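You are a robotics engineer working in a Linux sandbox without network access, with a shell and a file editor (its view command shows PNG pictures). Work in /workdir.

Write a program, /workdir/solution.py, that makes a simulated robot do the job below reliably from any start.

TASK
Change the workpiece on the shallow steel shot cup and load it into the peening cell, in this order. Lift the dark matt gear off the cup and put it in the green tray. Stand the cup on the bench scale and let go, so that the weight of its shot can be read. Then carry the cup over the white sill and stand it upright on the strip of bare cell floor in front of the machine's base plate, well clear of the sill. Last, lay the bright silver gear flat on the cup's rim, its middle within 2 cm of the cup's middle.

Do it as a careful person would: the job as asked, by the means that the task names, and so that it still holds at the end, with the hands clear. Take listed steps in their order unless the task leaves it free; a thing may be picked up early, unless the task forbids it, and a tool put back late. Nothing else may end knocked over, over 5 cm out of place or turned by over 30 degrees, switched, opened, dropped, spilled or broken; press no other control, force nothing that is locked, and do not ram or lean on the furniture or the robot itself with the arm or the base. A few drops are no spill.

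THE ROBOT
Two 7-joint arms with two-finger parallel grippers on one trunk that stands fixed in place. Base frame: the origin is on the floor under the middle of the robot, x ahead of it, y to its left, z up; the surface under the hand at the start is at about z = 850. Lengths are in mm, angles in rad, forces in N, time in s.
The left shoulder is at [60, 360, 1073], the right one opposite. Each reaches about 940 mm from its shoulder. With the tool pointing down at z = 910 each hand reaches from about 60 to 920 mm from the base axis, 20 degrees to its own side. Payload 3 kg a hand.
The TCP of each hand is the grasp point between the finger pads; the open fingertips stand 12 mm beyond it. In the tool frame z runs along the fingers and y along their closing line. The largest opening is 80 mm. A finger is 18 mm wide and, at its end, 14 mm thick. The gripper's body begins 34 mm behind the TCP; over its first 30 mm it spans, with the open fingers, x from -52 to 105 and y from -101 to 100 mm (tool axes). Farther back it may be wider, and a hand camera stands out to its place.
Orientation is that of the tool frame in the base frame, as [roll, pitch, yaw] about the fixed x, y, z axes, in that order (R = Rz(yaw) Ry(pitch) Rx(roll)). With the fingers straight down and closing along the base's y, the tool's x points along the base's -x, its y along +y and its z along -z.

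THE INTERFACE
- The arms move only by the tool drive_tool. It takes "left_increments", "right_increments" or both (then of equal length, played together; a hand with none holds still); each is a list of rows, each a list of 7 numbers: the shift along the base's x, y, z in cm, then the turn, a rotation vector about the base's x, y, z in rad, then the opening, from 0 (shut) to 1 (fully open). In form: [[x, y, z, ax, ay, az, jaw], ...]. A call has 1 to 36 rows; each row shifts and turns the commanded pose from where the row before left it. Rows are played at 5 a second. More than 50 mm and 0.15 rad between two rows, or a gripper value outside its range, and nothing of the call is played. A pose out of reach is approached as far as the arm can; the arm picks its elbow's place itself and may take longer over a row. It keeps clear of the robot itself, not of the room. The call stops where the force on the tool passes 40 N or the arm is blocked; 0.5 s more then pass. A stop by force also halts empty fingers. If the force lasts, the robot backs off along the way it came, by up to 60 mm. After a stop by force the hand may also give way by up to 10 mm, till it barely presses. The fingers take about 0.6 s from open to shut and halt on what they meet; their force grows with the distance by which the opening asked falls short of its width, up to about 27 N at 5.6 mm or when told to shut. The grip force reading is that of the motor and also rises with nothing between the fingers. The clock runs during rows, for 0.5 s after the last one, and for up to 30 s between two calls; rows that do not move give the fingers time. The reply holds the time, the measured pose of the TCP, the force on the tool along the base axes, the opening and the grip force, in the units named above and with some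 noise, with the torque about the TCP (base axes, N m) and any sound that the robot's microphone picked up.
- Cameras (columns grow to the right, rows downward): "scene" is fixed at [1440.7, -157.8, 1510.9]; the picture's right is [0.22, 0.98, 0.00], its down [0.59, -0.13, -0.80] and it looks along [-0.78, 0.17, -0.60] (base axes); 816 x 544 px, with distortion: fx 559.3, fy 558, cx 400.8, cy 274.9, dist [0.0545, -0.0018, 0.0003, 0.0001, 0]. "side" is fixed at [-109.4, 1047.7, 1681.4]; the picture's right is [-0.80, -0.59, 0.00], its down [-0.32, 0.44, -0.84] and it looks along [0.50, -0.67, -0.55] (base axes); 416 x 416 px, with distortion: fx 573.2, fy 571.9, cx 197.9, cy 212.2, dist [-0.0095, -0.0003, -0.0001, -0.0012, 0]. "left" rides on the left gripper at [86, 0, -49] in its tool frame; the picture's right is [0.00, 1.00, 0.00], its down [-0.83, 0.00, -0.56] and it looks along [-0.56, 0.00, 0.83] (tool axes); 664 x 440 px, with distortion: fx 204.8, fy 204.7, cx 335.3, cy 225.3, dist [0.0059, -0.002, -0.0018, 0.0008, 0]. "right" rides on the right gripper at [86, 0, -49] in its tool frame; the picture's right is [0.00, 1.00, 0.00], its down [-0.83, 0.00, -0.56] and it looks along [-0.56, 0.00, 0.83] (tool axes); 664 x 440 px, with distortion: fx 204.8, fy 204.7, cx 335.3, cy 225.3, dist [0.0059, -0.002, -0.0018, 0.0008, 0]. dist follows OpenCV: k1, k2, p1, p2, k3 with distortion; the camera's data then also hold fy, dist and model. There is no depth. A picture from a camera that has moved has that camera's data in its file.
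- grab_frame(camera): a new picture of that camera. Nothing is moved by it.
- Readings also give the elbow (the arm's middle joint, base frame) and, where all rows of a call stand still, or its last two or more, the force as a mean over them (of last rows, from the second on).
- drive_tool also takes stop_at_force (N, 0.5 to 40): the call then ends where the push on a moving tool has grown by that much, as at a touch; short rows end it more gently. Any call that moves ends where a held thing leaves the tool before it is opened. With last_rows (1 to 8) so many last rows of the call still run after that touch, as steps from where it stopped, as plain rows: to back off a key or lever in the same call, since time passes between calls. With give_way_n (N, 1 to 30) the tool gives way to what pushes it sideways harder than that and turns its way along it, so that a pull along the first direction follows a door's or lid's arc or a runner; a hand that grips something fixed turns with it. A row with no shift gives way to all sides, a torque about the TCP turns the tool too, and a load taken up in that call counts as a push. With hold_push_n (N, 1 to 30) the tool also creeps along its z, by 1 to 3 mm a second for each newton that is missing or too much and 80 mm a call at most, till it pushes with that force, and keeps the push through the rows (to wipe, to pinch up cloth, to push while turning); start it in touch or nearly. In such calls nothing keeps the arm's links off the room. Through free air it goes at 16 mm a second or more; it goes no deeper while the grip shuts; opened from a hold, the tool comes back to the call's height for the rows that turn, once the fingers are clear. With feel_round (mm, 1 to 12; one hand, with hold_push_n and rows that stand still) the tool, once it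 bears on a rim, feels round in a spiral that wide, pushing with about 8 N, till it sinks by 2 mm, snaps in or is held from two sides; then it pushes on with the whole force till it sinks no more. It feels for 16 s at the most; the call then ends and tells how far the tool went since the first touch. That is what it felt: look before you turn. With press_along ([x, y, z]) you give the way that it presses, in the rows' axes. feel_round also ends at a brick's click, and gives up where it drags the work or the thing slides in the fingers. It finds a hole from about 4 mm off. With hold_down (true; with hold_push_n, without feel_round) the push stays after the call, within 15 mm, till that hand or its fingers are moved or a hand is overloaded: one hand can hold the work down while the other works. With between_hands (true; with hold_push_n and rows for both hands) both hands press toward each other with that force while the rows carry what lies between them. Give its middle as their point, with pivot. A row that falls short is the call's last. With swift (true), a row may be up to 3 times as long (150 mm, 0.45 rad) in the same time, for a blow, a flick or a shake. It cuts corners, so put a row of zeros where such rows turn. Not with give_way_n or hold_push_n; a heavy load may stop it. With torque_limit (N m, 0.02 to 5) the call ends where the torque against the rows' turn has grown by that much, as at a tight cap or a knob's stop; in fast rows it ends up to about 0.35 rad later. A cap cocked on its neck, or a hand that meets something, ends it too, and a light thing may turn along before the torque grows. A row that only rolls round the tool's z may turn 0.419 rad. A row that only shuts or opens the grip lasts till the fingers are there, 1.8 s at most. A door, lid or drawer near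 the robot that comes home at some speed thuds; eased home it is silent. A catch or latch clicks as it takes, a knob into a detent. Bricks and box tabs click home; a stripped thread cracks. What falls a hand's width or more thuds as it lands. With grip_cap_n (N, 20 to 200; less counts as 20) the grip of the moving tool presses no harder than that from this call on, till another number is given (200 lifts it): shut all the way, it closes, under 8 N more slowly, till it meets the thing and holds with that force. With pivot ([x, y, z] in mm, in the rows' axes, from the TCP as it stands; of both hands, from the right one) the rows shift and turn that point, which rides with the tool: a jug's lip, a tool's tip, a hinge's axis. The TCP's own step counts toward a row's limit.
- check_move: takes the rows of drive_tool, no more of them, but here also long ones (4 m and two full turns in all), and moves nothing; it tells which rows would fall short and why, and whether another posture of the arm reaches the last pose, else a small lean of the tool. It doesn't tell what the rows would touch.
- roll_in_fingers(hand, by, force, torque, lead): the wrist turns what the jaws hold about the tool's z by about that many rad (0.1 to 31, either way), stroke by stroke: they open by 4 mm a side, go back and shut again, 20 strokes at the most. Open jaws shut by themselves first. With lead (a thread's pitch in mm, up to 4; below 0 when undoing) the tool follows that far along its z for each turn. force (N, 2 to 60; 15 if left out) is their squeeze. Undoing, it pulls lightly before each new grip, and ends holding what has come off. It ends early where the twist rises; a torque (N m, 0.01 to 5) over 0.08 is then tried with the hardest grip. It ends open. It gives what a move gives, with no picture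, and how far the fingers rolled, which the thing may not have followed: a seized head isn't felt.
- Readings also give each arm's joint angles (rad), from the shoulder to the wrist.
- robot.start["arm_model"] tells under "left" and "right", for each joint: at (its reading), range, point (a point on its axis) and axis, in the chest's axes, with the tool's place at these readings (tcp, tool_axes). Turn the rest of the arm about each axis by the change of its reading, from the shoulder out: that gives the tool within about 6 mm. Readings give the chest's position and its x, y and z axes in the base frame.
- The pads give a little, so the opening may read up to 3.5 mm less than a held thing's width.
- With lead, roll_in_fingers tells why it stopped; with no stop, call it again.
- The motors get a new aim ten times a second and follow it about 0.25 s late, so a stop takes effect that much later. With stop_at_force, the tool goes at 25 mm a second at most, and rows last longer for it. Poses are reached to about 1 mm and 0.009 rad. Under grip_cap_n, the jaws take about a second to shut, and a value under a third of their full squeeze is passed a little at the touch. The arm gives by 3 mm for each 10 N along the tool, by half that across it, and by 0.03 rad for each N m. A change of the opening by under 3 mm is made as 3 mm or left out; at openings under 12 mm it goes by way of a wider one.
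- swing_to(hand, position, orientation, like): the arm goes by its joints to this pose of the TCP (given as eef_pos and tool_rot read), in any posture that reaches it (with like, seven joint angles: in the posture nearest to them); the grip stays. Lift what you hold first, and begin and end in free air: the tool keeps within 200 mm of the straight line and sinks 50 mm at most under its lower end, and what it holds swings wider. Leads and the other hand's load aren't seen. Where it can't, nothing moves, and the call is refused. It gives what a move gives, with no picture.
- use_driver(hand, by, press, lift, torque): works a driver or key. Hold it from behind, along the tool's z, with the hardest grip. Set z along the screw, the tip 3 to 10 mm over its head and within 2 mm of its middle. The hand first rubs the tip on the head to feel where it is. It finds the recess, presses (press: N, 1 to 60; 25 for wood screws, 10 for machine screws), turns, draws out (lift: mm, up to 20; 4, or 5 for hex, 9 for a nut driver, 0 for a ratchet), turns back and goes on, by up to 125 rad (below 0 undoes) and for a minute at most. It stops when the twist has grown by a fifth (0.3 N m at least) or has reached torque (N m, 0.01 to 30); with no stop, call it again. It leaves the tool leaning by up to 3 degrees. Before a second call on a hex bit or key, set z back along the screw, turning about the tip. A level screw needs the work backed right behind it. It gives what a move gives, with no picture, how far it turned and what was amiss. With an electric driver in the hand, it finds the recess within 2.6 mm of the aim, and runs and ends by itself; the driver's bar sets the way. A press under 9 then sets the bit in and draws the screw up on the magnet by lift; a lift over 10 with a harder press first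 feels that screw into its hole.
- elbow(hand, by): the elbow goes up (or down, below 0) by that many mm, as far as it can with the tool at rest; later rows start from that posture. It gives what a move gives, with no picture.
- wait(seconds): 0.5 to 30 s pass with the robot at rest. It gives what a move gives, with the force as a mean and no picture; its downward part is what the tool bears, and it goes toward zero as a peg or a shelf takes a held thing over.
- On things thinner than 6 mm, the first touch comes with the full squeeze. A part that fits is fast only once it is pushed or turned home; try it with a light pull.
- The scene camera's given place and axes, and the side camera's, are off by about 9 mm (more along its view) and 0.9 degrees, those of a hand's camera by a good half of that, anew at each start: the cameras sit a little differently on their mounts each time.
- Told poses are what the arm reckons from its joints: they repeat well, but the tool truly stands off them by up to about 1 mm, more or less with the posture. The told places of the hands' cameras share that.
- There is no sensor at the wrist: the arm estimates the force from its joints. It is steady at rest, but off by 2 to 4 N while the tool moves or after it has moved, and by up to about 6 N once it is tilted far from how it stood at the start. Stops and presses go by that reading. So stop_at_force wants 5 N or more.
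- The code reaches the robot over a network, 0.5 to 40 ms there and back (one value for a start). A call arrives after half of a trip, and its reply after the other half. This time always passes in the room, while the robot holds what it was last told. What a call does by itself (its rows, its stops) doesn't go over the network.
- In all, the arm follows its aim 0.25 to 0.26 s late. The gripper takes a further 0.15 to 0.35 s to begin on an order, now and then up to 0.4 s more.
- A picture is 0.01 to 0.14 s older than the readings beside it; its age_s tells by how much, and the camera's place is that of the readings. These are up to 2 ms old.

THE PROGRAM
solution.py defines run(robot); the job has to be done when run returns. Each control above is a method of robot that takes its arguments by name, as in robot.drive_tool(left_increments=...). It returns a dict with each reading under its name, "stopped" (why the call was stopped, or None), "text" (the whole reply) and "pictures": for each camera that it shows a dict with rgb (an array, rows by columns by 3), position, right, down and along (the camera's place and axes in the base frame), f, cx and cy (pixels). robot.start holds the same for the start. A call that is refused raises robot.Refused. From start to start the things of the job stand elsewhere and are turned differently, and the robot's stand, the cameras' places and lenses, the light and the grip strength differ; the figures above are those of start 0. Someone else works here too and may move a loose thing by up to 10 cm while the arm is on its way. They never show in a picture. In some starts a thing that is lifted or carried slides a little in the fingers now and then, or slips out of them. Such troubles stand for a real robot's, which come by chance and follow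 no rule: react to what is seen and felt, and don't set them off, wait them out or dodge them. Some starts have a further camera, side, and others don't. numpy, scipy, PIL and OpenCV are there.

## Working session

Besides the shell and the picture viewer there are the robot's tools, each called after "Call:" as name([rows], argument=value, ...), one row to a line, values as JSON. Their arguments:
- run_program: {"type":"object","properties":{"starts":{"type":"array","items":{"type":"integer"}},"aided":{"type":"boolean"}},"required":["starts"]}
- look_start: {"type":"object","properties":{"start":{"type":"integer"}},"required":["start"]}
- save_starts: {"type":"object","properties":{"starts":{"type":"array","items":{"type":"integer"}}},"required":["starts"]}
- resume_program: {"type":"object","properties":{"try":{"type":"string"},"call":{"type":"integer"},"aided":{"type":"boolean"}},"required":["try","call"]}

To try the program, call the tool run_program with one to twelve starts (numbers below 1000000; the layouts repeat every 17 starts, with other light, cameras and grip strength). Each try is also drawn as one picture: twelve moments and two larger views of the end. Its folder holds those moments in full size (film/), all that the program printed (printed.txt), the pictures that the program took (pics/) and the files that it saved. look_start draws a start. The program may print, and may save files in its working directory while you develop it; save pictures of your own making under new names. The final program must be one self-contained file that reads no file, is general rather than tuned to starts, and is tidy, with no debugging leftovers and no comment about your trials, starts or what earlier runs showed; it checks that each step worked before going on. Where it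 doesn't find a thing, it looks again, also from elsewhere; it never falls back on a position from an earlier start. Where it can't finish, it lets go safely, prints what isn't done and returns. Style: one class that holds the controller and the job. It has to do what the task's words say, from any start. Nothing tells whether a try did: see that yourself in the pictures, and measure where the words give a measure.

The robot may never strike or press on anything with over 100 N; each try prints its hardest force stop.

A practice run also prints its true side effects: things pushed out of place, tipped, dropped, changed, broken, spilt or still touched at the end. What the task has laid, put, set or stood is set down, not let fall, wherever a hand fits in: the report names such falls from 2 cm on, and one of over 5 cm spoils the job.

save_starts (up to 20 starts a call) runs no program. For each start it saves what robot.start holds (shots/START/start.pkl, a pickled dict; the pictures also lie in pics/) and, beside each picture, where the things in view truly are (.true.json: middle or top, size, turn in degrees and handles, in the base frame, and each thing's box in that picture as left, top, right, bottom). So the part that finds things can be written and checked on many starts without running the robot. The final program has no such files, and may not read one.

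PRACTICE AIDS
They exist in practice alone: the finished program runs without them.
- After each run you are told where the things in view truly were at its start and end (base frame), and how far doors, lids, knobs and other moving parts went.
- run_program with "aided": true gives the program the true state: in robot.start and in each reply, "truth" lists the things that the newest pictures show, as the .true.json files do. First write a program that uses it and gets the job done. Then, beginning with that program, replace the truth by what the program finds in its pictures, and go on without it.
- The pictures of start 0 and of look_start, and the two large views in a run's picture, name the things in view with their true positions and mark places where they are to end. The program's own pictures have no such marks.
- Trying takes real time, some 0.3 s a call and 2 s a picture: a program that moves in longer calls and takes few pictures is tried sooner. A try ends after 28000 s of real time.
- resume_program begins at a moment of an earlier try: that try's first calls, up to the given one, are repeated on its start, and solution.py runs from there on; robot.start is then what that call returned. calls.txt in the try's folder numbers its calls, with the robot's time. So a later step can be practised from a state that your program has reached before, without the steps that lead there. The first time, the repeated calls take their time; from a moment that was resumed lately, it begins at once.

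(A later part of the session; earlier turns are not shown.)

```bash
cd /workdir && sed -n 1,360p core.py
```

```text
"""Change the workpiece on the shot cup and load the cup into the peening cell.

Lengths are in mm and angles in rad, in the robot's base frame. A thing's place
is the middle of its top. A hand's pose is (x, y, z, yaw, tilt): fingers down,
leaned by tilt about their closing line so that the camera's side rises. Points
in a level plane are complex numbers, x + iy.
"""
import itertools

import cv2
import numpy as np
from scipy import fft, ndimage, optimize
from scipy.sparse.csgraph import dijkstra
from scipy.spatial.transform import Rotation

MATT, BRIGHT, CUP = "matt gear", "bright gear", "cup"
TRAY, SCALE, FLOOR = "green tray", "scale", "cell floor"

# The robot.
SIDE = {"left": 1, "right": -1}
SHOULDER = {"left": np.array([60.0, 360.0, 1073.0]), "right": np.array([60.0, -360.0, 1073.0])}
DOWN = np.diag([-1.0, 1.0, -1.0])
CAMERA = np.array([86.0, 0.0, -49.0])
FOLDED, STRETCHED = 242.0, 697.0  # usable distances from shoulder to wrist
SWIVELS = np.arange(-1.4, 3.25, 0.1)  # usable yaws, counted inward from the arm's direction
TILTS = np.radians([0, 10, 15, 20, 25, 30])
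READY = 52.0  # opening with which the fingers pass a gear or the cup
OVERRUN = 35.0  # how far the hand goes on after losing its load
HAND_HULL = np.array(
    [(x, side * (READY / 2 + y), z) for side in (-1, 1) for x in (-9, -3, 3, 9)
     for y, z in ((0, 12), (5, 12), (9, 12), (14, 12), (22, -10))]
    + [(x, y, -34) for x in (-52, 30) for y in range(-100, 101, 50)]
    + [(105, -30, -40), (105, 30, -40)], float)

# The things: heights, the height at which each bears a load, and footprints.
BENCH = 850.0
HEIGHT = {MATT: 10.0, BRIGHT: 10.0, CUP: 14.0, TRAY: 22.0, SCALE: 18.0, FLOOR: 0.0}
SEAT = {TRAY: 4.0, SCALE: 18.0, CUP: 14.0, FLOOR: 0.0}
SIZE = {TRAY: (250.0, 115.0), SCALE: (170.0, 220.0)}
RADIUS = 21.0
SILL_HEIGHT, SILL_WIDTH, STRIP_WIDTH = 38.0, 28.0, 250.0
TOLERANCE = {TRAY: 125.0, SCALE: 35.0, FLOOR: 25.0, CUP: 7.0}

# How each thing's outline is matched: grid pitch, blur, faintest edge and the turns to try.
GEAR_SEARCH = (1.0, 0.5, 0.015, np.radians(np.arange(0, 20, 5)))
SEARCH = {
    MATT: GEAR_SEARCH,
    BRIGHT: GEAR_SEARCH,
    CUP: (0.8, 0.5, 0.015, [0.0]),
    TRAY: (3.0, 3.0, 0.02, np.radians(np.arange(0, 180, 3))),
    SCALE: (2.5, 2.0, 0.004, np.radians(np.arange(0, 360, 3))),
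}
# Leans, as level rotation vectors, in which a dropped thing may have come to rest on an edge.
LEANS = [angle * np.exp(2j * np.pi * k / count) for angle, count in ((0.22, 6), (0.42, 12), (0.62, 16))
         for k in range(count)]
# The least share of the outline that has to fit: from afar, from close by, and from right above.
FAR_SCORE = {MATT: 0.3, BRIGHT: 0.3, CUP: 0.45, TRAY: 0.7, SCALE: 0.55}
CLOSE_SCORE = {MATT: 0.36, BRIGHT: 0.36, CUP: 0.6}
LAST_SCORE = {MATT: 0.25, BRIGHT: 0.25, CUP: 0.4, TRAY: 0.7, SCALE: 0.4}

# Poses of the left and the right hand from which the cell and the bench are seen.
CELL_LOOKS = [
    ((520, 240, 1160, 0, -0.26), (520, -200, 1160, 0, -0.26)),
    ((520, 420, 1200, 0, -0.3), (520, 0, 1200, 0, -0.3)),
    ((500, 60, 1120, 0, -0.2), (500, -380, 1120, 0, -0.2)),
]
BENCH_LOOKS = [
    ((480, 120, 1070, 0, 0.35), (480, -460, 1070, 0, 0.35)),
    ((440, 360, 1080, 0, 0.35), (480, -170, 1070, 0, 0.35)),
    ((400, 0, 1060, 0, 0.35), (420, -600, 1060, 0, 0.35)),
    ((520, 240, 1080, 0, 0.2), (400, -320, 1060, 0, 0.35)),
    ((380, 480, 1080, 0, 0.35), (530, -30, 1060, 0, 0.2)),
]
# Shifts in x and y and swivels from which a thing is sought round its last known place.
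VANTAGES = [(0, 0, 0), (0, 0, 1.5), (0, 200, 0), (0, -200, 0), (-150, 0, 0), (150, 0, 0), (0, 0, -1.0)]


class Job:
    """The arms' controller, the picture analysis and the steps of the job."""

    def __init__(self, robot):
        self.robot = robot
        self.troubles = (RuntimeError, LookupError, robot.Refused)
        self.reading = robot.start
        self.aim = {hand: self.measured(hand) for hand in SIDE}
        self.opening = dict.fromkeys(SIDE, 80.0)
        self.mount_error = {}  # shift and turn of each calibrated hand camera
        self.mount_views = {}  # the sightings from which that was worked out
        self.hand = None  # the hand at work; the other one is parked
        self.held = None
        self.hang = 0.0  # how far the held thing's underside is below the TCP
        self.bench = BENCH
        self.bench_felt = False
        self.sill = None  # x of the sill's far edge
        self.plate = None  # y of the base plate's two ends
        self.place = {}
        self.turn = {}
        self.doubted = {}  # places at which a last look did not show the thing
        self.dropped = set()
        self.blocked = []  # places and yaws at which a finger met something
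        self.clutter = np.zeros(0, complex)  # edges of other things, all over the bench
        self.close_clutter = np.zeros(0, complex)  # the same, measured from close by round the last find
        self.outlines = self.make_outlines()

    # ------------------------------------------------------------- geometry

    @staticmethod
    def flat(point):
        return point[0] + 1j * point[1]

    @staticmethod
    def apart(a, b):
        return float(np.hypot(a[0] - b[0], a[1] - b[1]))

    @staticmethod
    def axes(pose):
        return Rotation.from_euler("ZY", pose[3:]).as_matrix() @ DOWN

    @staticmethod
    def tip_depth(tilt):
        """How far the lowest corner of a fingertip is below the TCP."""
        return 12 * np.cos(tilt) + 9 * np.sin(tilt)

    def azimuth(self, hand, point):
        return np.angle(self.flat(point) - self.flat(SHOULDER[hand]))

    def stretch(self, hand, pose):
        """Distance from the shoulder to the wrist with the hand at this pose."""
        fingers = self.axes(pose)[:, 2]
        arm = pose[:3] - 207 * fingers - SHOULDER[hand]
        along = arm @ fingers
        return np.hypot(along, np.linalg.norm(arm - along * fingers) - 88)

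    def within_reach(self, hand, pose):
        """The pose, shifted toward or away from the shoulder if the arm needs that."""
        stretch = self.stretch(hand, pose)
        shift = np.clip(stretch, FOLDED - 10, STRETCHED + 8) - stretch
        angle = self.azimuth(hand, pose)
        return pose + shift * np.array([np.cos(angle), np.sin(angle), 0, 0, 0])

    def view_pose(self, place, yaw, tilt, rise=0.0):
        """The pose from which the camera sees a place clear of the fingers."""
        camera = self.axes([0, 0, 0, yaw, tilt]) @ CAMERA
        z = rise + (self.travel_height(place[0]) if self.held else place[2] + 70)
        ahead = (z + camera[2] - place[2]) * np.tan(0.38 - tilt)
        spot = self.flat(place) - self.flat(camera) - ahead * np.exp(1j * yaw)
        return np.array([spot.real, spot.imag, z, yaw, tilt])

    def travel_height(self, x):
        """The lowest TCP height for moving about between the robot and x."""
        if not self.held:
            return self.bench + 75
        return self.bench + self.hang + (SILL_HEIGHT + 11 if x > self.sill - 110 else 40)

    def seat(self, target):
        """The point of the target on which a load is to stand."""
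        return self.place[target] + [0, 0, SEAT[target] - HEIGHT[target]]

    def ground(self, point):
        """Height of the scale, the tray's bottom, the sill or the bench, whichever lies under the point."""
        for name, (length, width) in SIZE.items():
            local = (self.flat(point) - self.flat(self.place[name])) * np.exp(-1j * self.turn[name])
            if abs(local.real) < length / 2 and abs(local.imag) < width / 2:
                return self.bench + SEAT[name]
        return self.bench + (SILL_HEIGHT if 0 < self.sill - point[0] < SILL_WIDTH else 0)

    # --------------------------------------------------------------- motion

    def measured(self, hand):
        position = self.reading[hand + "_eef_pos"]
        yaw, tilt, _ = Rotation.from_matrix(self.measured_axes(hand) @ DOWN).as_euler("ZYX")
        middle = self.azimuth(hand, position) - SIDE[hand] * SWIVELS.mean()
        return np.array([*position, middle + np.angle(np.exp(1j * (yaw - middle))), tilt])

    def measured_axes(self, hand):
        return Rotation.from_euler("xyz", self.reading[hand + "_tool_rot"]).as_matrix()

    def rows(self, hand, poses):
        """Rows of drive_tool that lead from the hand's aim through the poses."""
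        position, axes = self.aim[hand][:3], self.axes(self.aim[hand])
        if Rotation.from_matrix(self.measured_axes(hand) @ axes.T).magnitude() > 0.015:
            axes = self.measured_axes(hand)
        rows = []
        for pose in poses:
            turn = Rotation.from_matrix(self.axes(pose) @ axes.T).as_rotvec()
            rows.append(np.r_[(pose[:3] - position) / 10, turn, self.opening[hand] / 80].tolist())
            position, axes = pose[:3], self.axes(pose)
        return rows

    def move(self, goals, speed=220.0, touch=None):
        """Move hands to poses, starting and ending gently. With touch (N), tell if one was felt."""
        def line(hand, shares):
            start = self.aim[hand]
            return np.array([self.within_reach(hand, start + share * (goals[hand] - start)) for share in shares])

        steps = np.concatenate([np.diff(line(hand, np.linspace(0, 1, 21)), axis=0) for hand in goals]) * 20
        count = int(max(np.linalg.norm(steps[:, :3], axis=1).max() * 5 / speed,
                        np.linalg.norm(steps[:, 3:], axis=1).max() / 0.135)) + 1
        if count > 34:
            halfway = {hand: line(hand, [0.5])[0] for hand in goals}
            return self.move(halfway, speed, touch) or self.move(goals, speed, touch)
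        pace = np.convolve(np.ones(count), np.ones(1 if touch else min(count + 1, 3)))
        paths = {hand: line(hand, np.cumsum(pace) / pace.sum()) for hand in goals}
        order = {hand + "_increments": self.rows(hand, path) for hand, path in paths.items()}
        if touch:
            order["stop_at_force"] = touch
        origin = self.aim[self.hand] if self.held else None
        self.reading = self.robot.drive_tool(**order)
        stopped = self.reading["stopped"]
        for hand, path in paths.items():
            actual = self.measured(hand)
            self.aim[hand] = path[-1]
            if stopped:
                self.aim[hand][2] = actual[2]
            for part, slack in ((slice(0, 3), 2.0), (slice(3, 5), 0.015)):
                if np.linalg.norm(actual[part] - self.aim[hand][part]) > slack:
                    self.aim[hand][part] = actual[part]
        if self.held:
            self.check_hold(stopped, origin)
        if stopped and not touch:
            raise RuntimeError(f"the arm was held up ({stopped})")
        return bool(stopped)

    def check_hold(self, stopped, origin):
        """Raise if the held thing has left the fingers on the way from origin, noting where it fell."""
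        if stopped:
            self.reading = self.robot.wait(seconds=0.5)
        if self.reading[self.hand + "_grip_width"] < 28:
            name, self.held = self.held, None
            here = self.aim[self.hand]
            fall = here + (origin - here) * OVERRUN / max(self.apart(origin, here), OVERRUN)
            self.place[name] = np.array([fall[0], fall[1], self.ground(fall) + HEIGHT[name]])
            self.dropped.add(name)
            raise RuntimeError(f"the {name} slipped out of the fingers")

    def move_to_height(self, z, speed=90.0, touch=None):
        pose = self.aim[self.hand].copy()
        pose[2] = z
        return self.move({self.hand: pose}, speed, touch)

    def feel_down(self, pose, above, below):
        """Lower the hand to a touch, expected that far above or below the pose. Return its height above the pose."""
        self.move({self.hand: pose + [0, 0, above + 2, 0, 0]}, 18.0, touch=8)
        for _ in range(2):
            if not self.move({self.hand: pose - [0, 0, below, 0, 0]}, 5.0, touch=7):
                return -np.inf
            if self.aim[self.hand][2] < pose[2] + 2.5:
                break
        return self.aim[self.hand][2] - pose[2]

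    def travel(self, goal, hand=None):
        """Go to a pose; a load is taken there by way of bare bench."""
        goal = np.array(goal, float)
        for pose in self.route(goal) if self.held else [goal]:
            self.traverse(pose, hand or self.hand)

    def traverse(self, goal, hand):
        """Go to a pose above all low things, round the tall ones."""
        speed = 130.0 if self.held else 220.0
        start, goal = self.aim[hand].copy(), goal.copy()
        lowest = self.travel_height(max(start[0], goal[0]))
        goal[2] = max(goal[2], lowest)
        if start[2] < lowest - 2:
            start[2] = lowest
            self.move({hand: start}, 90.0)
        tall = self.fixtures()
        rooms = [self.room(pose, tall) for pose in np.linspace(start, goal, 16)]
        if min(rooms) < min(rooms[0], rooms[-1], 25) - 3:
            for end in (start, goal):
                aside = end.copy()
                aside[1] = np.clip(end[1], self.plate[0] + 80, self.plate[1] - 50)
                if aside[1] != end[1]:
                    self.move({hand: aside}, speed)
        self.move({hand: goal}, speed)
        if np.linalg.norm(self.aim[hand][:3] - goal[:3]) > 2:
            self.move({hand: goal}, speed)

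    def set_fingers(self, opening):
        """Open or shut the working hand and return the width that it reaches."""
        self.opening[self.hand] = opening
        self.reading = self.robot.drive_tool(**{self.hand + "_increments": [[0, 0, 0, 0, 0, 0, opening / 80]]})
        return self.reading[self.hand + "_grip_width"]

    def park(self, hand):
        self.travel([300, 640 * SIDE[hand], 1150, 0, 0], hand)

    def employ(self, hand):
        """Make this the working hand, with the other one out of its way."""
        if hand != self.hand:
            self.park(next(other for other in SIDE if other != hand))
            self.hand = hand

    # ------------------------------------------------------------- planning

    def fixtures(self):
        """The cell's posts, the air regulator beside the left one and the machine.

        An obstacle is (x, y, turn, half length, half width, rounding, top).
        """
        right, left = self.plate
        return np.array([
            (self.sill + 455, right - 580, 0, 500, 500, 0, np.inf),
            (self.sill + 455, left + 700, 0, 500, 500, 0, np.inf),
            (self.sill + 310, left + 610, 0, 500, 500, 0, self.bench + 165),
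            (self.sill + STRIP_WIDTH + 500, 0, 0, 500, 2000, 0, self.bench + 150)])

    def obstacles(self, place, foot):
        """What stands higher than foot around a place, apart from the thing at that place."""
        rim = self.bench + HEIGHT[TRAY]
        gaps = abs(self.close_clutter - self.flat(place))
        edges = self.close_clutter[(gaps > RADIUS + 7) & (gaps < 160)]
        found = [(edge.real, edge.imag, 0, 0, 0, 2, rim) for edge in edges]
        half_length, half_width = np.array(SIZE[TRAY]) / 2 - 2
        for offset in (half_length, -half_length, 1j * half_width, -1j * half_width):
            wall = self.flat(self.place[TRAY]) + offset * np.exp(1j * self.turn[TRAY])
            extent = (0, half_width) if offset.real else (half_length, 0)
            found.append((wall.real, wall.imag, self.turn[TRAY], *extent, 3, rim))
        found.append((self.sill - SILL_WIDTH / 2, 0, 0, 0, 2000, SILL_WIDTH / 2 + 5, self.bench + SILL_HEIGHT))
        found.append((*self.place[SCALE][:2], self.turn[SCALE], 70, 95, 19, self.place[SCALE][2]))
        for name in (MATT, BRIGHT, CUP):
            if name in self.place and name != self.held and self.apart(self.place[name], place) > 8:
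                found.append((*self.place[name][:2], 0, 0, 0, RADIUS, self.place[name][2]))
        found = np.array(found)
        return np.r_[found[found[:, 6] > foot + 2], self.fixtures()]

    def room(self, pose, obstacles):
        """The least gap between the hand at this pose and the obstacles."""
        hull = (HAND_HULL @ self.axes(pose).T + pose[:3]).T[:, :, None]
        x, y, turn, length, width, rounding, top = obstacles.T
        local = (self.flat(hull) - x - 1j * y) * np.exp(-1j * turn)
        beside = np.hypot(np.maximum(abs(local.real) - length, 0), np.maximum(abs(local.imag) - width, 0))
        return np.maximum(beside - rounding, hull[2] - top).min()

    def stance(self, hand, place, tilt, wish, foot=None):
        """Cost and yaw of the best way to view a place and, given its foot, to put the fingers round it."""
        obstacles = self.fixtures() if foot is None else self.obstacles(place, foot)
        blocked = [yaw for spot, yaw in self.blocked if foot is not None and self.apart(spot, place) < 8]
        options = []
        for yaw in self.azimuth(hand, place) - SIDE[hand] * SWIVELS:
            poses = [self.view_pose(place, yaw, tilt)]
            if foot is not None:
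                poses.append(np.array([place[0], place[1], foot + self.tip_depth(tilt) + 1.5, yaw, tilt]))
            stretches = [self.stretch(hand, pose) for pose in poses]
            short = max(max(stretches) - STRETCHED, FOLDED - min(stretches))
            cost = 3 * abs(yaw - wish) + 0.15 * max(short + 40, 0)
            if short > 0:
                cost += 1000 + short
            else:
                room = min(self.room(pose, obstacles) for pose in poses)
                cost += 200 / (2 + np.clip(room, 0, 25)) - 10 * min(room, 0)
                cost += sum(150 * np.cos(yaw - tried) ** 16 for tried in blocked)
            options.append((cost, yaw))
        return min(options)

    def plan(self, name, seat):
        """Cost, hand, tilt and yaw for taking a thing so that it can be put level on the seat."""
        place = self.place[name]
        best = (np.inf, None, 0.0, 0.0)
        for hand, tilt in itertools.product(SIDE, TILTS):
            cost = 60 * tilt + 25 * (hand != self.hand)
```

```bash
cd /workdir && sed -n 360,700p core.py
```

```text
            cost = 60 * tilt + 25 * (hand != self.hand)
            if cost < best[0]:
                taking, yaw = self.stance(hand, place, tilt, self.aim[hand][3], place[2] - HEIGHT[name])
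                putting, _ = self.stance(hand, seat + [0, 0, HEIGHT[name]], tilt, yaw, seat[2])
                best = min(best, (cost + taking + putting, hand, tilt, yaw))
        return best

    def unevenness(self, points, barred):
        """For each point, 1 if a load there would overhang an edge or a barred spot, 0 over bare ground."""
        edges = [self.clutter, barred, self.sill - np.array([[0], [SILL_WIDTH]]) + 1j * np.arange(-1000, 1000, 5)]
        for name in self.outlines.keys() - {self.held}:
            edges.append(self.flat(self.place[name]) + self.outlines[name][0] * np.exp(1j * self.turn.get(name, 0)))

        def cells(spots):
            return tuple(np.clip(part / 5, 0, 399).astype(int) for part in (spots.real, spots.imag + 1000))

        bare = np.ones((400, 400), bool)
        bare[cells(np.concatenate(edges, axis=None))] = False
        return np.interp(5 * ndimage.distance_transform_edt(bare), [RADIUS, RADIUS + 24], [1, 0])[cells(points)]

    def route(self, goal):
        """The corners, goal included, of the way on which the held thing overhangs the fewest edges."""
        hand, tall = self.hand, self.fixtures()
        start = self.aim[hand]
        poses, barred = [start, goal], []
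        for x, y in itertools.product(np.arange(self.sill - 395, self.sill + 130, 40),
                                      np.arange(min(start[1], goal[1]) - 210, max(start[1], goal[1]) + 220, 30)):
            before, after = self.apart(start, (x, y)), self.apart(goal, (x, y))
            yaw, tilt = (start[3:] * after + goal[3:] * before) / (before + after + 1e-9)
            limits = self.azimuth(hand, (x, y)) - SIDE[hand] * SWIVELS[[0, -1]]
            pose = np.array([x, y, self.travel_height(x), np.clip(yaw, *np.sort(limits)), tilt])
            if self.room(pose, tall) < 20:
                barred.append(x + 1j * y)
            elif FOLDED < self.stretch(hand, pose) < STRETCHED:
                poses.append(pose)
        spots = self.flat(np.transpose(poses)).astype(np.complex64)
        legs = spots - spots[:, None]
        ways = spots[:, None, None] + legs[:, :, None] * np.linspace(0, 1, 40, dtype=np.float32)
        caution = 12 if self.held == CUP else 5
        costs = abs(legs) * (1 + caution * self.unevenness(ways, barred).mean(2)) + 90
        previous = dijkstra(costs, indices=0, return_predecessors=True)[1]
        corners = [1]
        while previous[corners[0]] > 0:
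            corners.insert(0, previous[corners[0]])
        return [poses[index] for index in corners]

    # ------------------------------------------------------------- pictures

    @staticmethod
    def camera_axes(picture):
        return np.array([picture["right"], picture["down"], picture["along"]], float).T

    def corrected(self, picture, error):
        """The picture with its camera shifted and turned, in its own axes, by the mount's error."""
        axes = self.camera_axes(picture)
        right, down, along = (axes @ Rotation.from_rotvec(error[3:]).as_matrix()).T
        return dict(picture, position=picture["position"] + axes @ error[:3], right=right, down=down, along=along)

    def photograph(self, hand):
        picture = self.robot.grab_frame(camera=hand)["pictures"][hand]
        picture = dict(picture, position=np.array(picture["position"], float),
                       opening=self.reading[hand + "_grip_width"], loaded=bool(self.held))
        return self.corrected(picture, self.mount_error.get(hand, np.zeros(6)))

    def plan_view(self, picture, middle, half_x, half_y, pitch):
        """The picture laid onto the level plane through middle: colours, what is seen, and the grid."""
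        along_x, along_y = (np.arange(-half, half, pitch) for half in (half_x, half_y))
        grid = self.flat(middle) + along_x[:, None] + 1j * along_y
        points = np.dstack([grid.real, grid.imag, np.full(grid.shape, float(middle[2]))])
        x, y, depth = np.moveaxis((points - picture["position"]) @ self.camera_axes(picture), 2, 0)
        x, y = (np.clip(side / np.maximum(depth, 1), -3, 3) for side in (x, y))
        k1, k2, p1, p2, k3 = picture.get("dist", np.zeros(5))
        r2 = np.minimum(x * x + y * y, 5)
        gain = 1 + r2 * (k1 + r2 * (k2 + r2 * k3))
        u = picture["cx"] + picture["f"] * (x * gain + 2 * p1 * x * y + p2 * (r2 + 2 * x * x))
        v = picture["cy"] + picture.get("fy", picture["f"]) * (y * gain + p1 * (r2 + 2 * y * y) + 2 * p2 * x * y)
        rows, columns = picture["rgb"].shape[:2]
        outward = abs(x) - picture["opening"] / 140
        hidden = (outward < 1.1 * y - 0.05) & (y > 0.22 if picture["loaded"] else (y > 0.33) & (outward > -0.14))
        seen = (depth > 1) & (u > 2) & (u < columns - 3) & (v > 2) & (v < rows - 3) & ~hidden
        colours = cv2.remap(picture["rgb"], u.astype(np.float32), v.astype(np.float32),
                            cv2.INTER_CUBIC, borderMode=cv2.BORDER_REPLICATE)
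        return np.log(colours.astype(np.float32) + 15), seen, grid

    @staticmethod
    def greenness(colours):
        return np.clip((colours[..., 1] - (colours[..., 0] + colours[..., 2]) / 2 - 0.09) / 0.12, 0, 1)

    @staticmethod
    def edges(layers, pitch, blur, faint):
        """Edge directions as doubled angles, of length 1 where the edge is well above faint."""
        smooth = cv2.GaussianBlur(layers, (0, 0), blur / pitch)
        slope = np.atleast_3d(cv2.Sobel(smooth, cv2.CV_32F, 0, 1) + 1j * cv2.Sobel(smooth, cv2.CV_32F, 1, 0))
        slope /= 8 * pitch
        return (slope * slope).mean(2) / ((abs(slope) ** 2).mean(2) + faint ** 2)

    @staticmethod
    def make_outlines():
        """For each thing, points on its edges seen from above, their normals and their weights."""
        def circle(radius):
            return radius * np.exp(2j * np.pi * np.arange(90) / 90)

        def box(length, width, radius):
            arc = radius * np.exp(0.5j * np.pi * np.linspace(0, 1, 7))
            return np.concatenate([x * (length / 2 - radius) + 1j * y * (width / 2 - radius) + arc * 1j ** k
                                   for k, (x, y) in enumerate([(1, 1), (-1, 1), (-1, -1), (1, -1)])])

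        def outline(step, *loops):
            parts = []
            for corners, weight in loops:
                corners = np.r_[corners, corners[0]]
                way = np.r_[0, np.cumsum(abs(np.diff(corners)))]
                points = np.interp(np.linspace(0, way[-1], int(way[-1] / step)), way, corners)
                links = np.diff(points)
                parts.append((points[1:] - links / 2, 1j * links / abs(links), np.full(len(links), weight / len(links))))
            return [np.concatenate(column) for column in zip(*parts)]

        flank = np.array([r * np.exp(1j * half / r) for r, half in ((20.5, 0.65), (18.3, 1.5), (16.5, 1.85))])
        teeth = np.outer(np.exp(2j * np.pi * np.arange(18) / 18), np.r_[flank[::-1].conj(), flank]).ravel()
        gear = outline(0.3, (teeth, 0.75), (circle(5), 0.25))
        return {
            MATT: gear,
            BRIGHT: gear,
            CUP: outline(0.4, (circle(19.5), 0.45), (circle(15.9), 0.55)),
            TRAY: outline(1, (box(*SIZE[TRAY], 8), 1)),
            SCALE: outline(1, (box(*SIZE[SCALE], 19), 0.6), (box(61, 24, 1) - 86j, 0.25), (circle(9) + 55 - 85j, 0.15)),
        }

    def match(self, picture, name, middle, reach, pitch, turns, sizes, in_view=0.9):
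        """The best fits of a thing's outline within reach of middle, as (score, top, turn).

        A fit that is larger than the outline is of a thing above the plane through middle.
        A fit loses score where less than the share in_view of the outline is seen.
        """
        points, normals, weights = self.outlines[name]
        span = reach + abs(points).max() * max(sizes) + 3 * pitch
        colours, seen, grid = self.plan_view(picture, middle, span, span, pitch)
        edges = self.edges(self.greenness(colours) if name == TRAY else colours, pitch, *SEARCH[name][1:3])
        if name == SCALE:
            edges = ndimage.gaussian_filter(edges, 0.7)
        shape = [fft.next_fast_len(n) for n in seen.shape]
        spectra = fft.fft2(np.array([edges * seen, seen], np.complex64), shape)
        best, choice = np.zeros(seen.shape), np.zeros(seen.shape, int)
        variants = list(itertools.product(sizes, turns))
        for index, (size, turn) in enumerate(variants):
            cells = np.round(points * size * np.exp(1j * turn) / pitch)
            cells = cells.real.astype(int), cells.imag.astype(int)
            kernels = np.zeros([2] + shape, np.complex64)
            np.add.at(kernels[0], cells, weights * (normals * np.exp(1j * turn)) ** 2)
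            np.add.at(kernels[1], cells, weights)
            agreement, shown = fft.ifft2(spectra * fft.fft2(kernels).conj()).real[:, :len(seen), :len(seen)]
            score = agreement / np.maximum(shown, in_view)
            choice[score > best] = index
            best = np.maximum(best, score)
        best[abs(grid - self.flat(middle)) > reach] = 0
        fits = []
        while len(fits) < 6 and best.max() > 0:
            cell = np.unravel_index(best.argmax(), best.shape)
            size, turn = variants[choice[cell]]
            ray = [grid[cell].real, grid[cell].imag, middle[2]] - picture["position"]
            fits.append((best[cell], picture["position"] + ray / size, turn))
            best[abs(grid - grid[cell]) < 1.5 * RADIUS] = 0
        return fits

    def colour_fits(self, picture, name, top):
        """Whether the inside of a fit has the thing's colour; a bearing ring shows its blue tray there."""
        radius = {CUP: 13, TRAY: 45, SCALE: 75}.get(name)
        if radius is None:
            return True
        colours, seen, grid = self.plan_view(picture, top, radius, radius, radius / 12)
        inside = colours[seen & (abs(grid - self.flat(top)) < radius)]
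        green, blue = self.greenness(inside) > 0.7, inside[:, 2] - inside[:, 0] > 0.45
        return green.sum() > 0.5 * len(inside) if name == TRAY else (green | blue).sum() < 0.1 * len(inside)

    def sightings(self, picture, name, around, reach, least, lift=SILL_HEIGHT):
        """Fits scoring at least least for a thing within reach of a point and up to lift above the bench."""
        pitch, _, _, turns = SEARCH[name]
        middle = np.array([around[0], around[1], self.bench + HEIGHT[name]])
        if name in SIZE:
            fits = self.match(picture, name, middle, reach, pitch, turns, [1.0], 0.6)
        else:
            depth = picture["position"][2] - middle[2]
            drop = 5 if self.bench_felt and self.hand in self.mount_error else 16
            sizes = np.exp(np.arange(np.log(depth / (depth + drop)), np.log(depth / (depth - lift)) + 0.03, 0.04))
            fits = self.match(picture, name, middle, reach, pitch, turns, sizes)
        twin = self.place.get({MATT: BRIGHT, BRIGHT: MATT}.get(name))
        return [(score, top, turn) for score, top, turn in fits
                if score > least and (twin is None or self.apart(top, twin) > RADIUS)
                and self.colour_fits(picture, name, top)]

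    def settled(self, picture, name, top):
        """A sighted top, moved along the line of sight to the height that the thing's support gives it."""
        ground = self.ground(top)
        feet = np.array([ground] if name == CUP else [ground, ground + HEIGHT[CUP]])
        miss = min(feet + HEIGHT[name] - top[2], key=abs)
        ray = top - picture["position"]
        return top + ray * miss / ray[2] if name == CUP or abs(miss) < 4.5 else top

    def refine(self, picture, name, top):
        """Score and top of a gear or the cup, fitted to a fraction of a pixel.

        A gear's height follows from its size. The cup's rounded rim tells no exact size.
        """
        pitch, growth = 0.4, (name != CUP) / RADIUS
        if name == CUP:
            fits = self.match(picture, name, self.settled(picture, name, top), 6, pitch, [0.0], [1.0])
        else:
            fits = self.match(picture, name, top, 4, pitch, np.radians(np.arange(0, 20, 2.5)), [0.96, 1.0, 1.04])
        if not fits:
            return 0.0, top
        _, top, turn = fits[0]
        colours, _, grid = self.plan_view(picture, top, 30, 30, pitch)
        points, normals, weights = self.outlines[name]

        def agreement(change, edges):
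            spin = np.exp(1j * (turn + change[3] / RADIUS))
            cells = (self.flat(top) + self.flat(change) + points * spin * (1 + change[2] * growth) - grid[0, 0]) / pitch
            found = ndimage.map_coordinates(edges, [cells.real, cells.imag], order=1)
            return (found / (normals * spin) ** 2).real @ weights

        sharp = self.edges(colours, pitch, 0.4, 0.07)
        change = optimize.minimize(lambda change: -agreement(change, sharp), np.zeros(4), method="Nelder-Mead",
                                   options={"initial_simplex": 0.6 * np.eye(5, 4, -1), "xatol": 0.02}).x
        ray = top + [change[0], change[1], 0] - picture["position"]
        score = agreement(change, self.edges(colours, pitch, *SEARCH[name][1:3]))
        return score, picture["position"] + ray / (1 + change[2] * growth)

    def refine_leaning(self, picture, name, top):
        """Like refine, for a thing that may lean: the room is turned so that each lean in turn is level."""
        pitch, _, _, turns = SEARCH[name]
        fits = []
        for lean in LEANS:
            turn = Rotation.from_rotvec([lean.real, lean.imag, 0])
            right, down, along = turn.apply(self.camera_axes(picture).T)
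            position = top + turn.apply(picture["position"] - top)
            level = dict(picture, position=position, right=right, down=down, along=along)
            found = self.match(level, name, top, 12, pitch, turns, np.arange(0.88, 1.15, 0.04))
            fits += [(score, level, fit, turn) for score, fit, _ in found[:1]]
        refined = [(0.0, top)]
        for _, level, fit, turn in sorted(fits, key=lambda fit: -fit[0])[:3]:
            score, fit = self.refine(level, name, fit)
            refined.append((score, top + turn.inv().apply(fit - top)))
        return max(refined, key=lambda fit: fit[0])

    def recognise(self, picture, name, guess):
        """The top of a gear or the cup in a close picture, or None."""
        least = CLOSE_SCORE[name]
        tops = [top for _, top, _ in self.sightings(picture, name, guess, 130, least / (2 + (name in self.dropped)))]
        fits = [self.refine(picture, name, top) for top in tops]
        if name in self.dropped and not any(score > least + 0.2 for score, _ in fits):
            leaning = [self.refine_leaning(picture, name, top) for top in tops]
            fits = [max(level, (score - 0.08, top), key=lambda fit: fit[0]) for level, (score, top) in zip(fits, leaning)]
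        fits = [fit for fit in fits if fit[0] > least]
        return max(fits, key=lambda fit: fit[0] - self.apart(fit[1], guess) / 100)[1] if fits else None

    def clutter_in(self, picture, around, reach):
        """Points on the edges of the coloured things around a place, other than the green tray."""
        colours, seen, grid = self.plan_view(picture, [around[0], around[1], self.bench + 18], reach, reach, 2.0)
        tint = colours - colours.mean(2, keepdims=True)
        tint -= np.clip(np.median(tint[seen], axis=0), -0.08, 0.08)
        coloured = (np.ptp(tint, axis=2) > 0.3) & (self.greenness(colours) < 0.3)
        coloured = ndimage.binary_opening(coloured, iterations=2)
        return grid[coloured & ~ndimage.binary_erosion(coloured) & seen][::2]

    def fit_sill(self, picture):
        """Score and x of the sill's far edge: a straight step from white down to grey, across the view."""
        pitch = 2.0
        x, y, _ = picture["position"]
        colours, seen, grid = self.plan_view(picture, [x + 240, y, self.bench + SILL_HEIGHT], 280, 600, pitch)
        white = cv2.blur(colours[..., :2].mean(2) + colours[..., 1] - colours[..., 2], (5, 3))

        def ahead(layer, cells):
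            return np.roll(layer, -cells, 0)

        step = np.minimum(ahead(white, -3), ahead(white, -9)) - np.maximum(ahead(white, 3), ahead(white, 8))
        votes = np.clip(step / 0.12, -0.5, 1) + 0.3 * np.clip(ahead(white, -1) - ahead(white, 1), -0.3, 0.3)
        votes *= ahead(seen, -12) & ahead(seen, 10) & (ahead(np.ptp(colours, axis=2), -3) < 0.3)
        votes[:12] = votes[-12:] = 0
        rows, columns = votes.shape
        sums = np.max([
            cv2.warpAffine(votes, np.float32([[1, 0, 0], [slant, 1, -slant * columns / 2]]), (columns, rows),
                           flags=cv2.INTER_LINEAR | cv2.WARP_INVERSE_MAP).sum(1)
            for slant in np.arange(-0.05, 0.051, 0.005)], axis=0)
        return sums.max() * pitch, grid[sums.argmax(), 0].real

    def fit_plate(self, picture, sill):
        """Score and the two ends (y) of the base plate's dark front face, beyond the bare strip."""
        pitch = 2.0
        middle = [sill + STRIP_WIDTH + 10, picture["position"][1], self.bench]
        colours, seen, grid = self.plan_view(picture, middle, 140, 800, pitch)
        grey = cv2.blur(colours.mean(2), (7, 5))
        near, nearer, beyond = (np.roll(grey, cells, 0) for cells in (14, 24, -12))
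        dark = np.minimum(np.minimum(near, nearer), beyond + 0.05) - grey - abs(near - nearer)
        votes = np.clip(dark / 0.05, 0, 1) * (seen & np.roll(seen, -12, 0)) - 0.5
        sums = np.cumsum(cv2.dilate(votes, np.ones((5, 1)))[25:-20], axis=1)
        runs = sums - np.minimum.accumulate(sums, axis=1)
        row, last = np.unravel_index(runs.argmax(), runs.shape)
        return runs[row, last] * pitch, (grid[0, sums[row, :last + 1].argmin()].imag, grid[0, last].imag)

    # -------------------------------------------------------------- finding

    def look_from(self, poses):
        self.move({hand: np.array(pose, float) for hand, pose in zip(SIDE, poses)})
        return [self.photograph(hand) for hand in SIDE]

    def view(self, place, wish, tilt, rise=0.0, foot=None):
        """Take a picture of a place, with the hand as near to the wished yaw and tilt as it can be."""
        options = []
        for lean in [self.aim[self.hand][4]] if self.held else sorted({tilt, *TILTS}, key=lambda t: abs(t - tilt)):
            cost, yaw = self.stance(self.hand, place, lean, wish, foot)
            options.append((cost, yaw, lean))
            if cost < 1000:
                break
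        _, yaw, lean = min(options)
        if not self.held:
            self.opening[self.hand] = READY
        self.travel(self.view_pose(place, yaw, lean, rise))
        return self.photograph(self.hand)

    def examine(self, name, guess, wish, tilt, foot):
        """Look at a guess closely and follow what is seen. Return picture and top, or None."""
        for _ in range(3):
            picture = self.view(guess, wish, tilt, foot=foot)
            top = self.recognise(picture, name, guess)
            if top is None:
                return None
            if self.apart(top, guess) < 22:
                self.place[name] = self.settled(picture, name, top)
                self.close_clutter = self.clutter_in(picture, top, 160)
                return picture, top
            guess = top
        return None

    def look_round(self, name, wish, tilt):
        """Seek a thing from one high vantage after another. Yield the fits from each, the likeliest first."""
        last = self.place[name]
        for dx, dy, swivel in VANTAGES:
            x, y = np.clip(last[0] + dx, 330, self.sill + 120), last[1] + dy
            if x > self.sill - 330 and (dx or dy):
                y = np.clip(y, self.plate[0] + 80, self.plate[1] - 50)
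            picture = self.view(np.array([x, y, last[2]]), wish - SIDE[self.hand] * swivel, tilt, rise=110)
```

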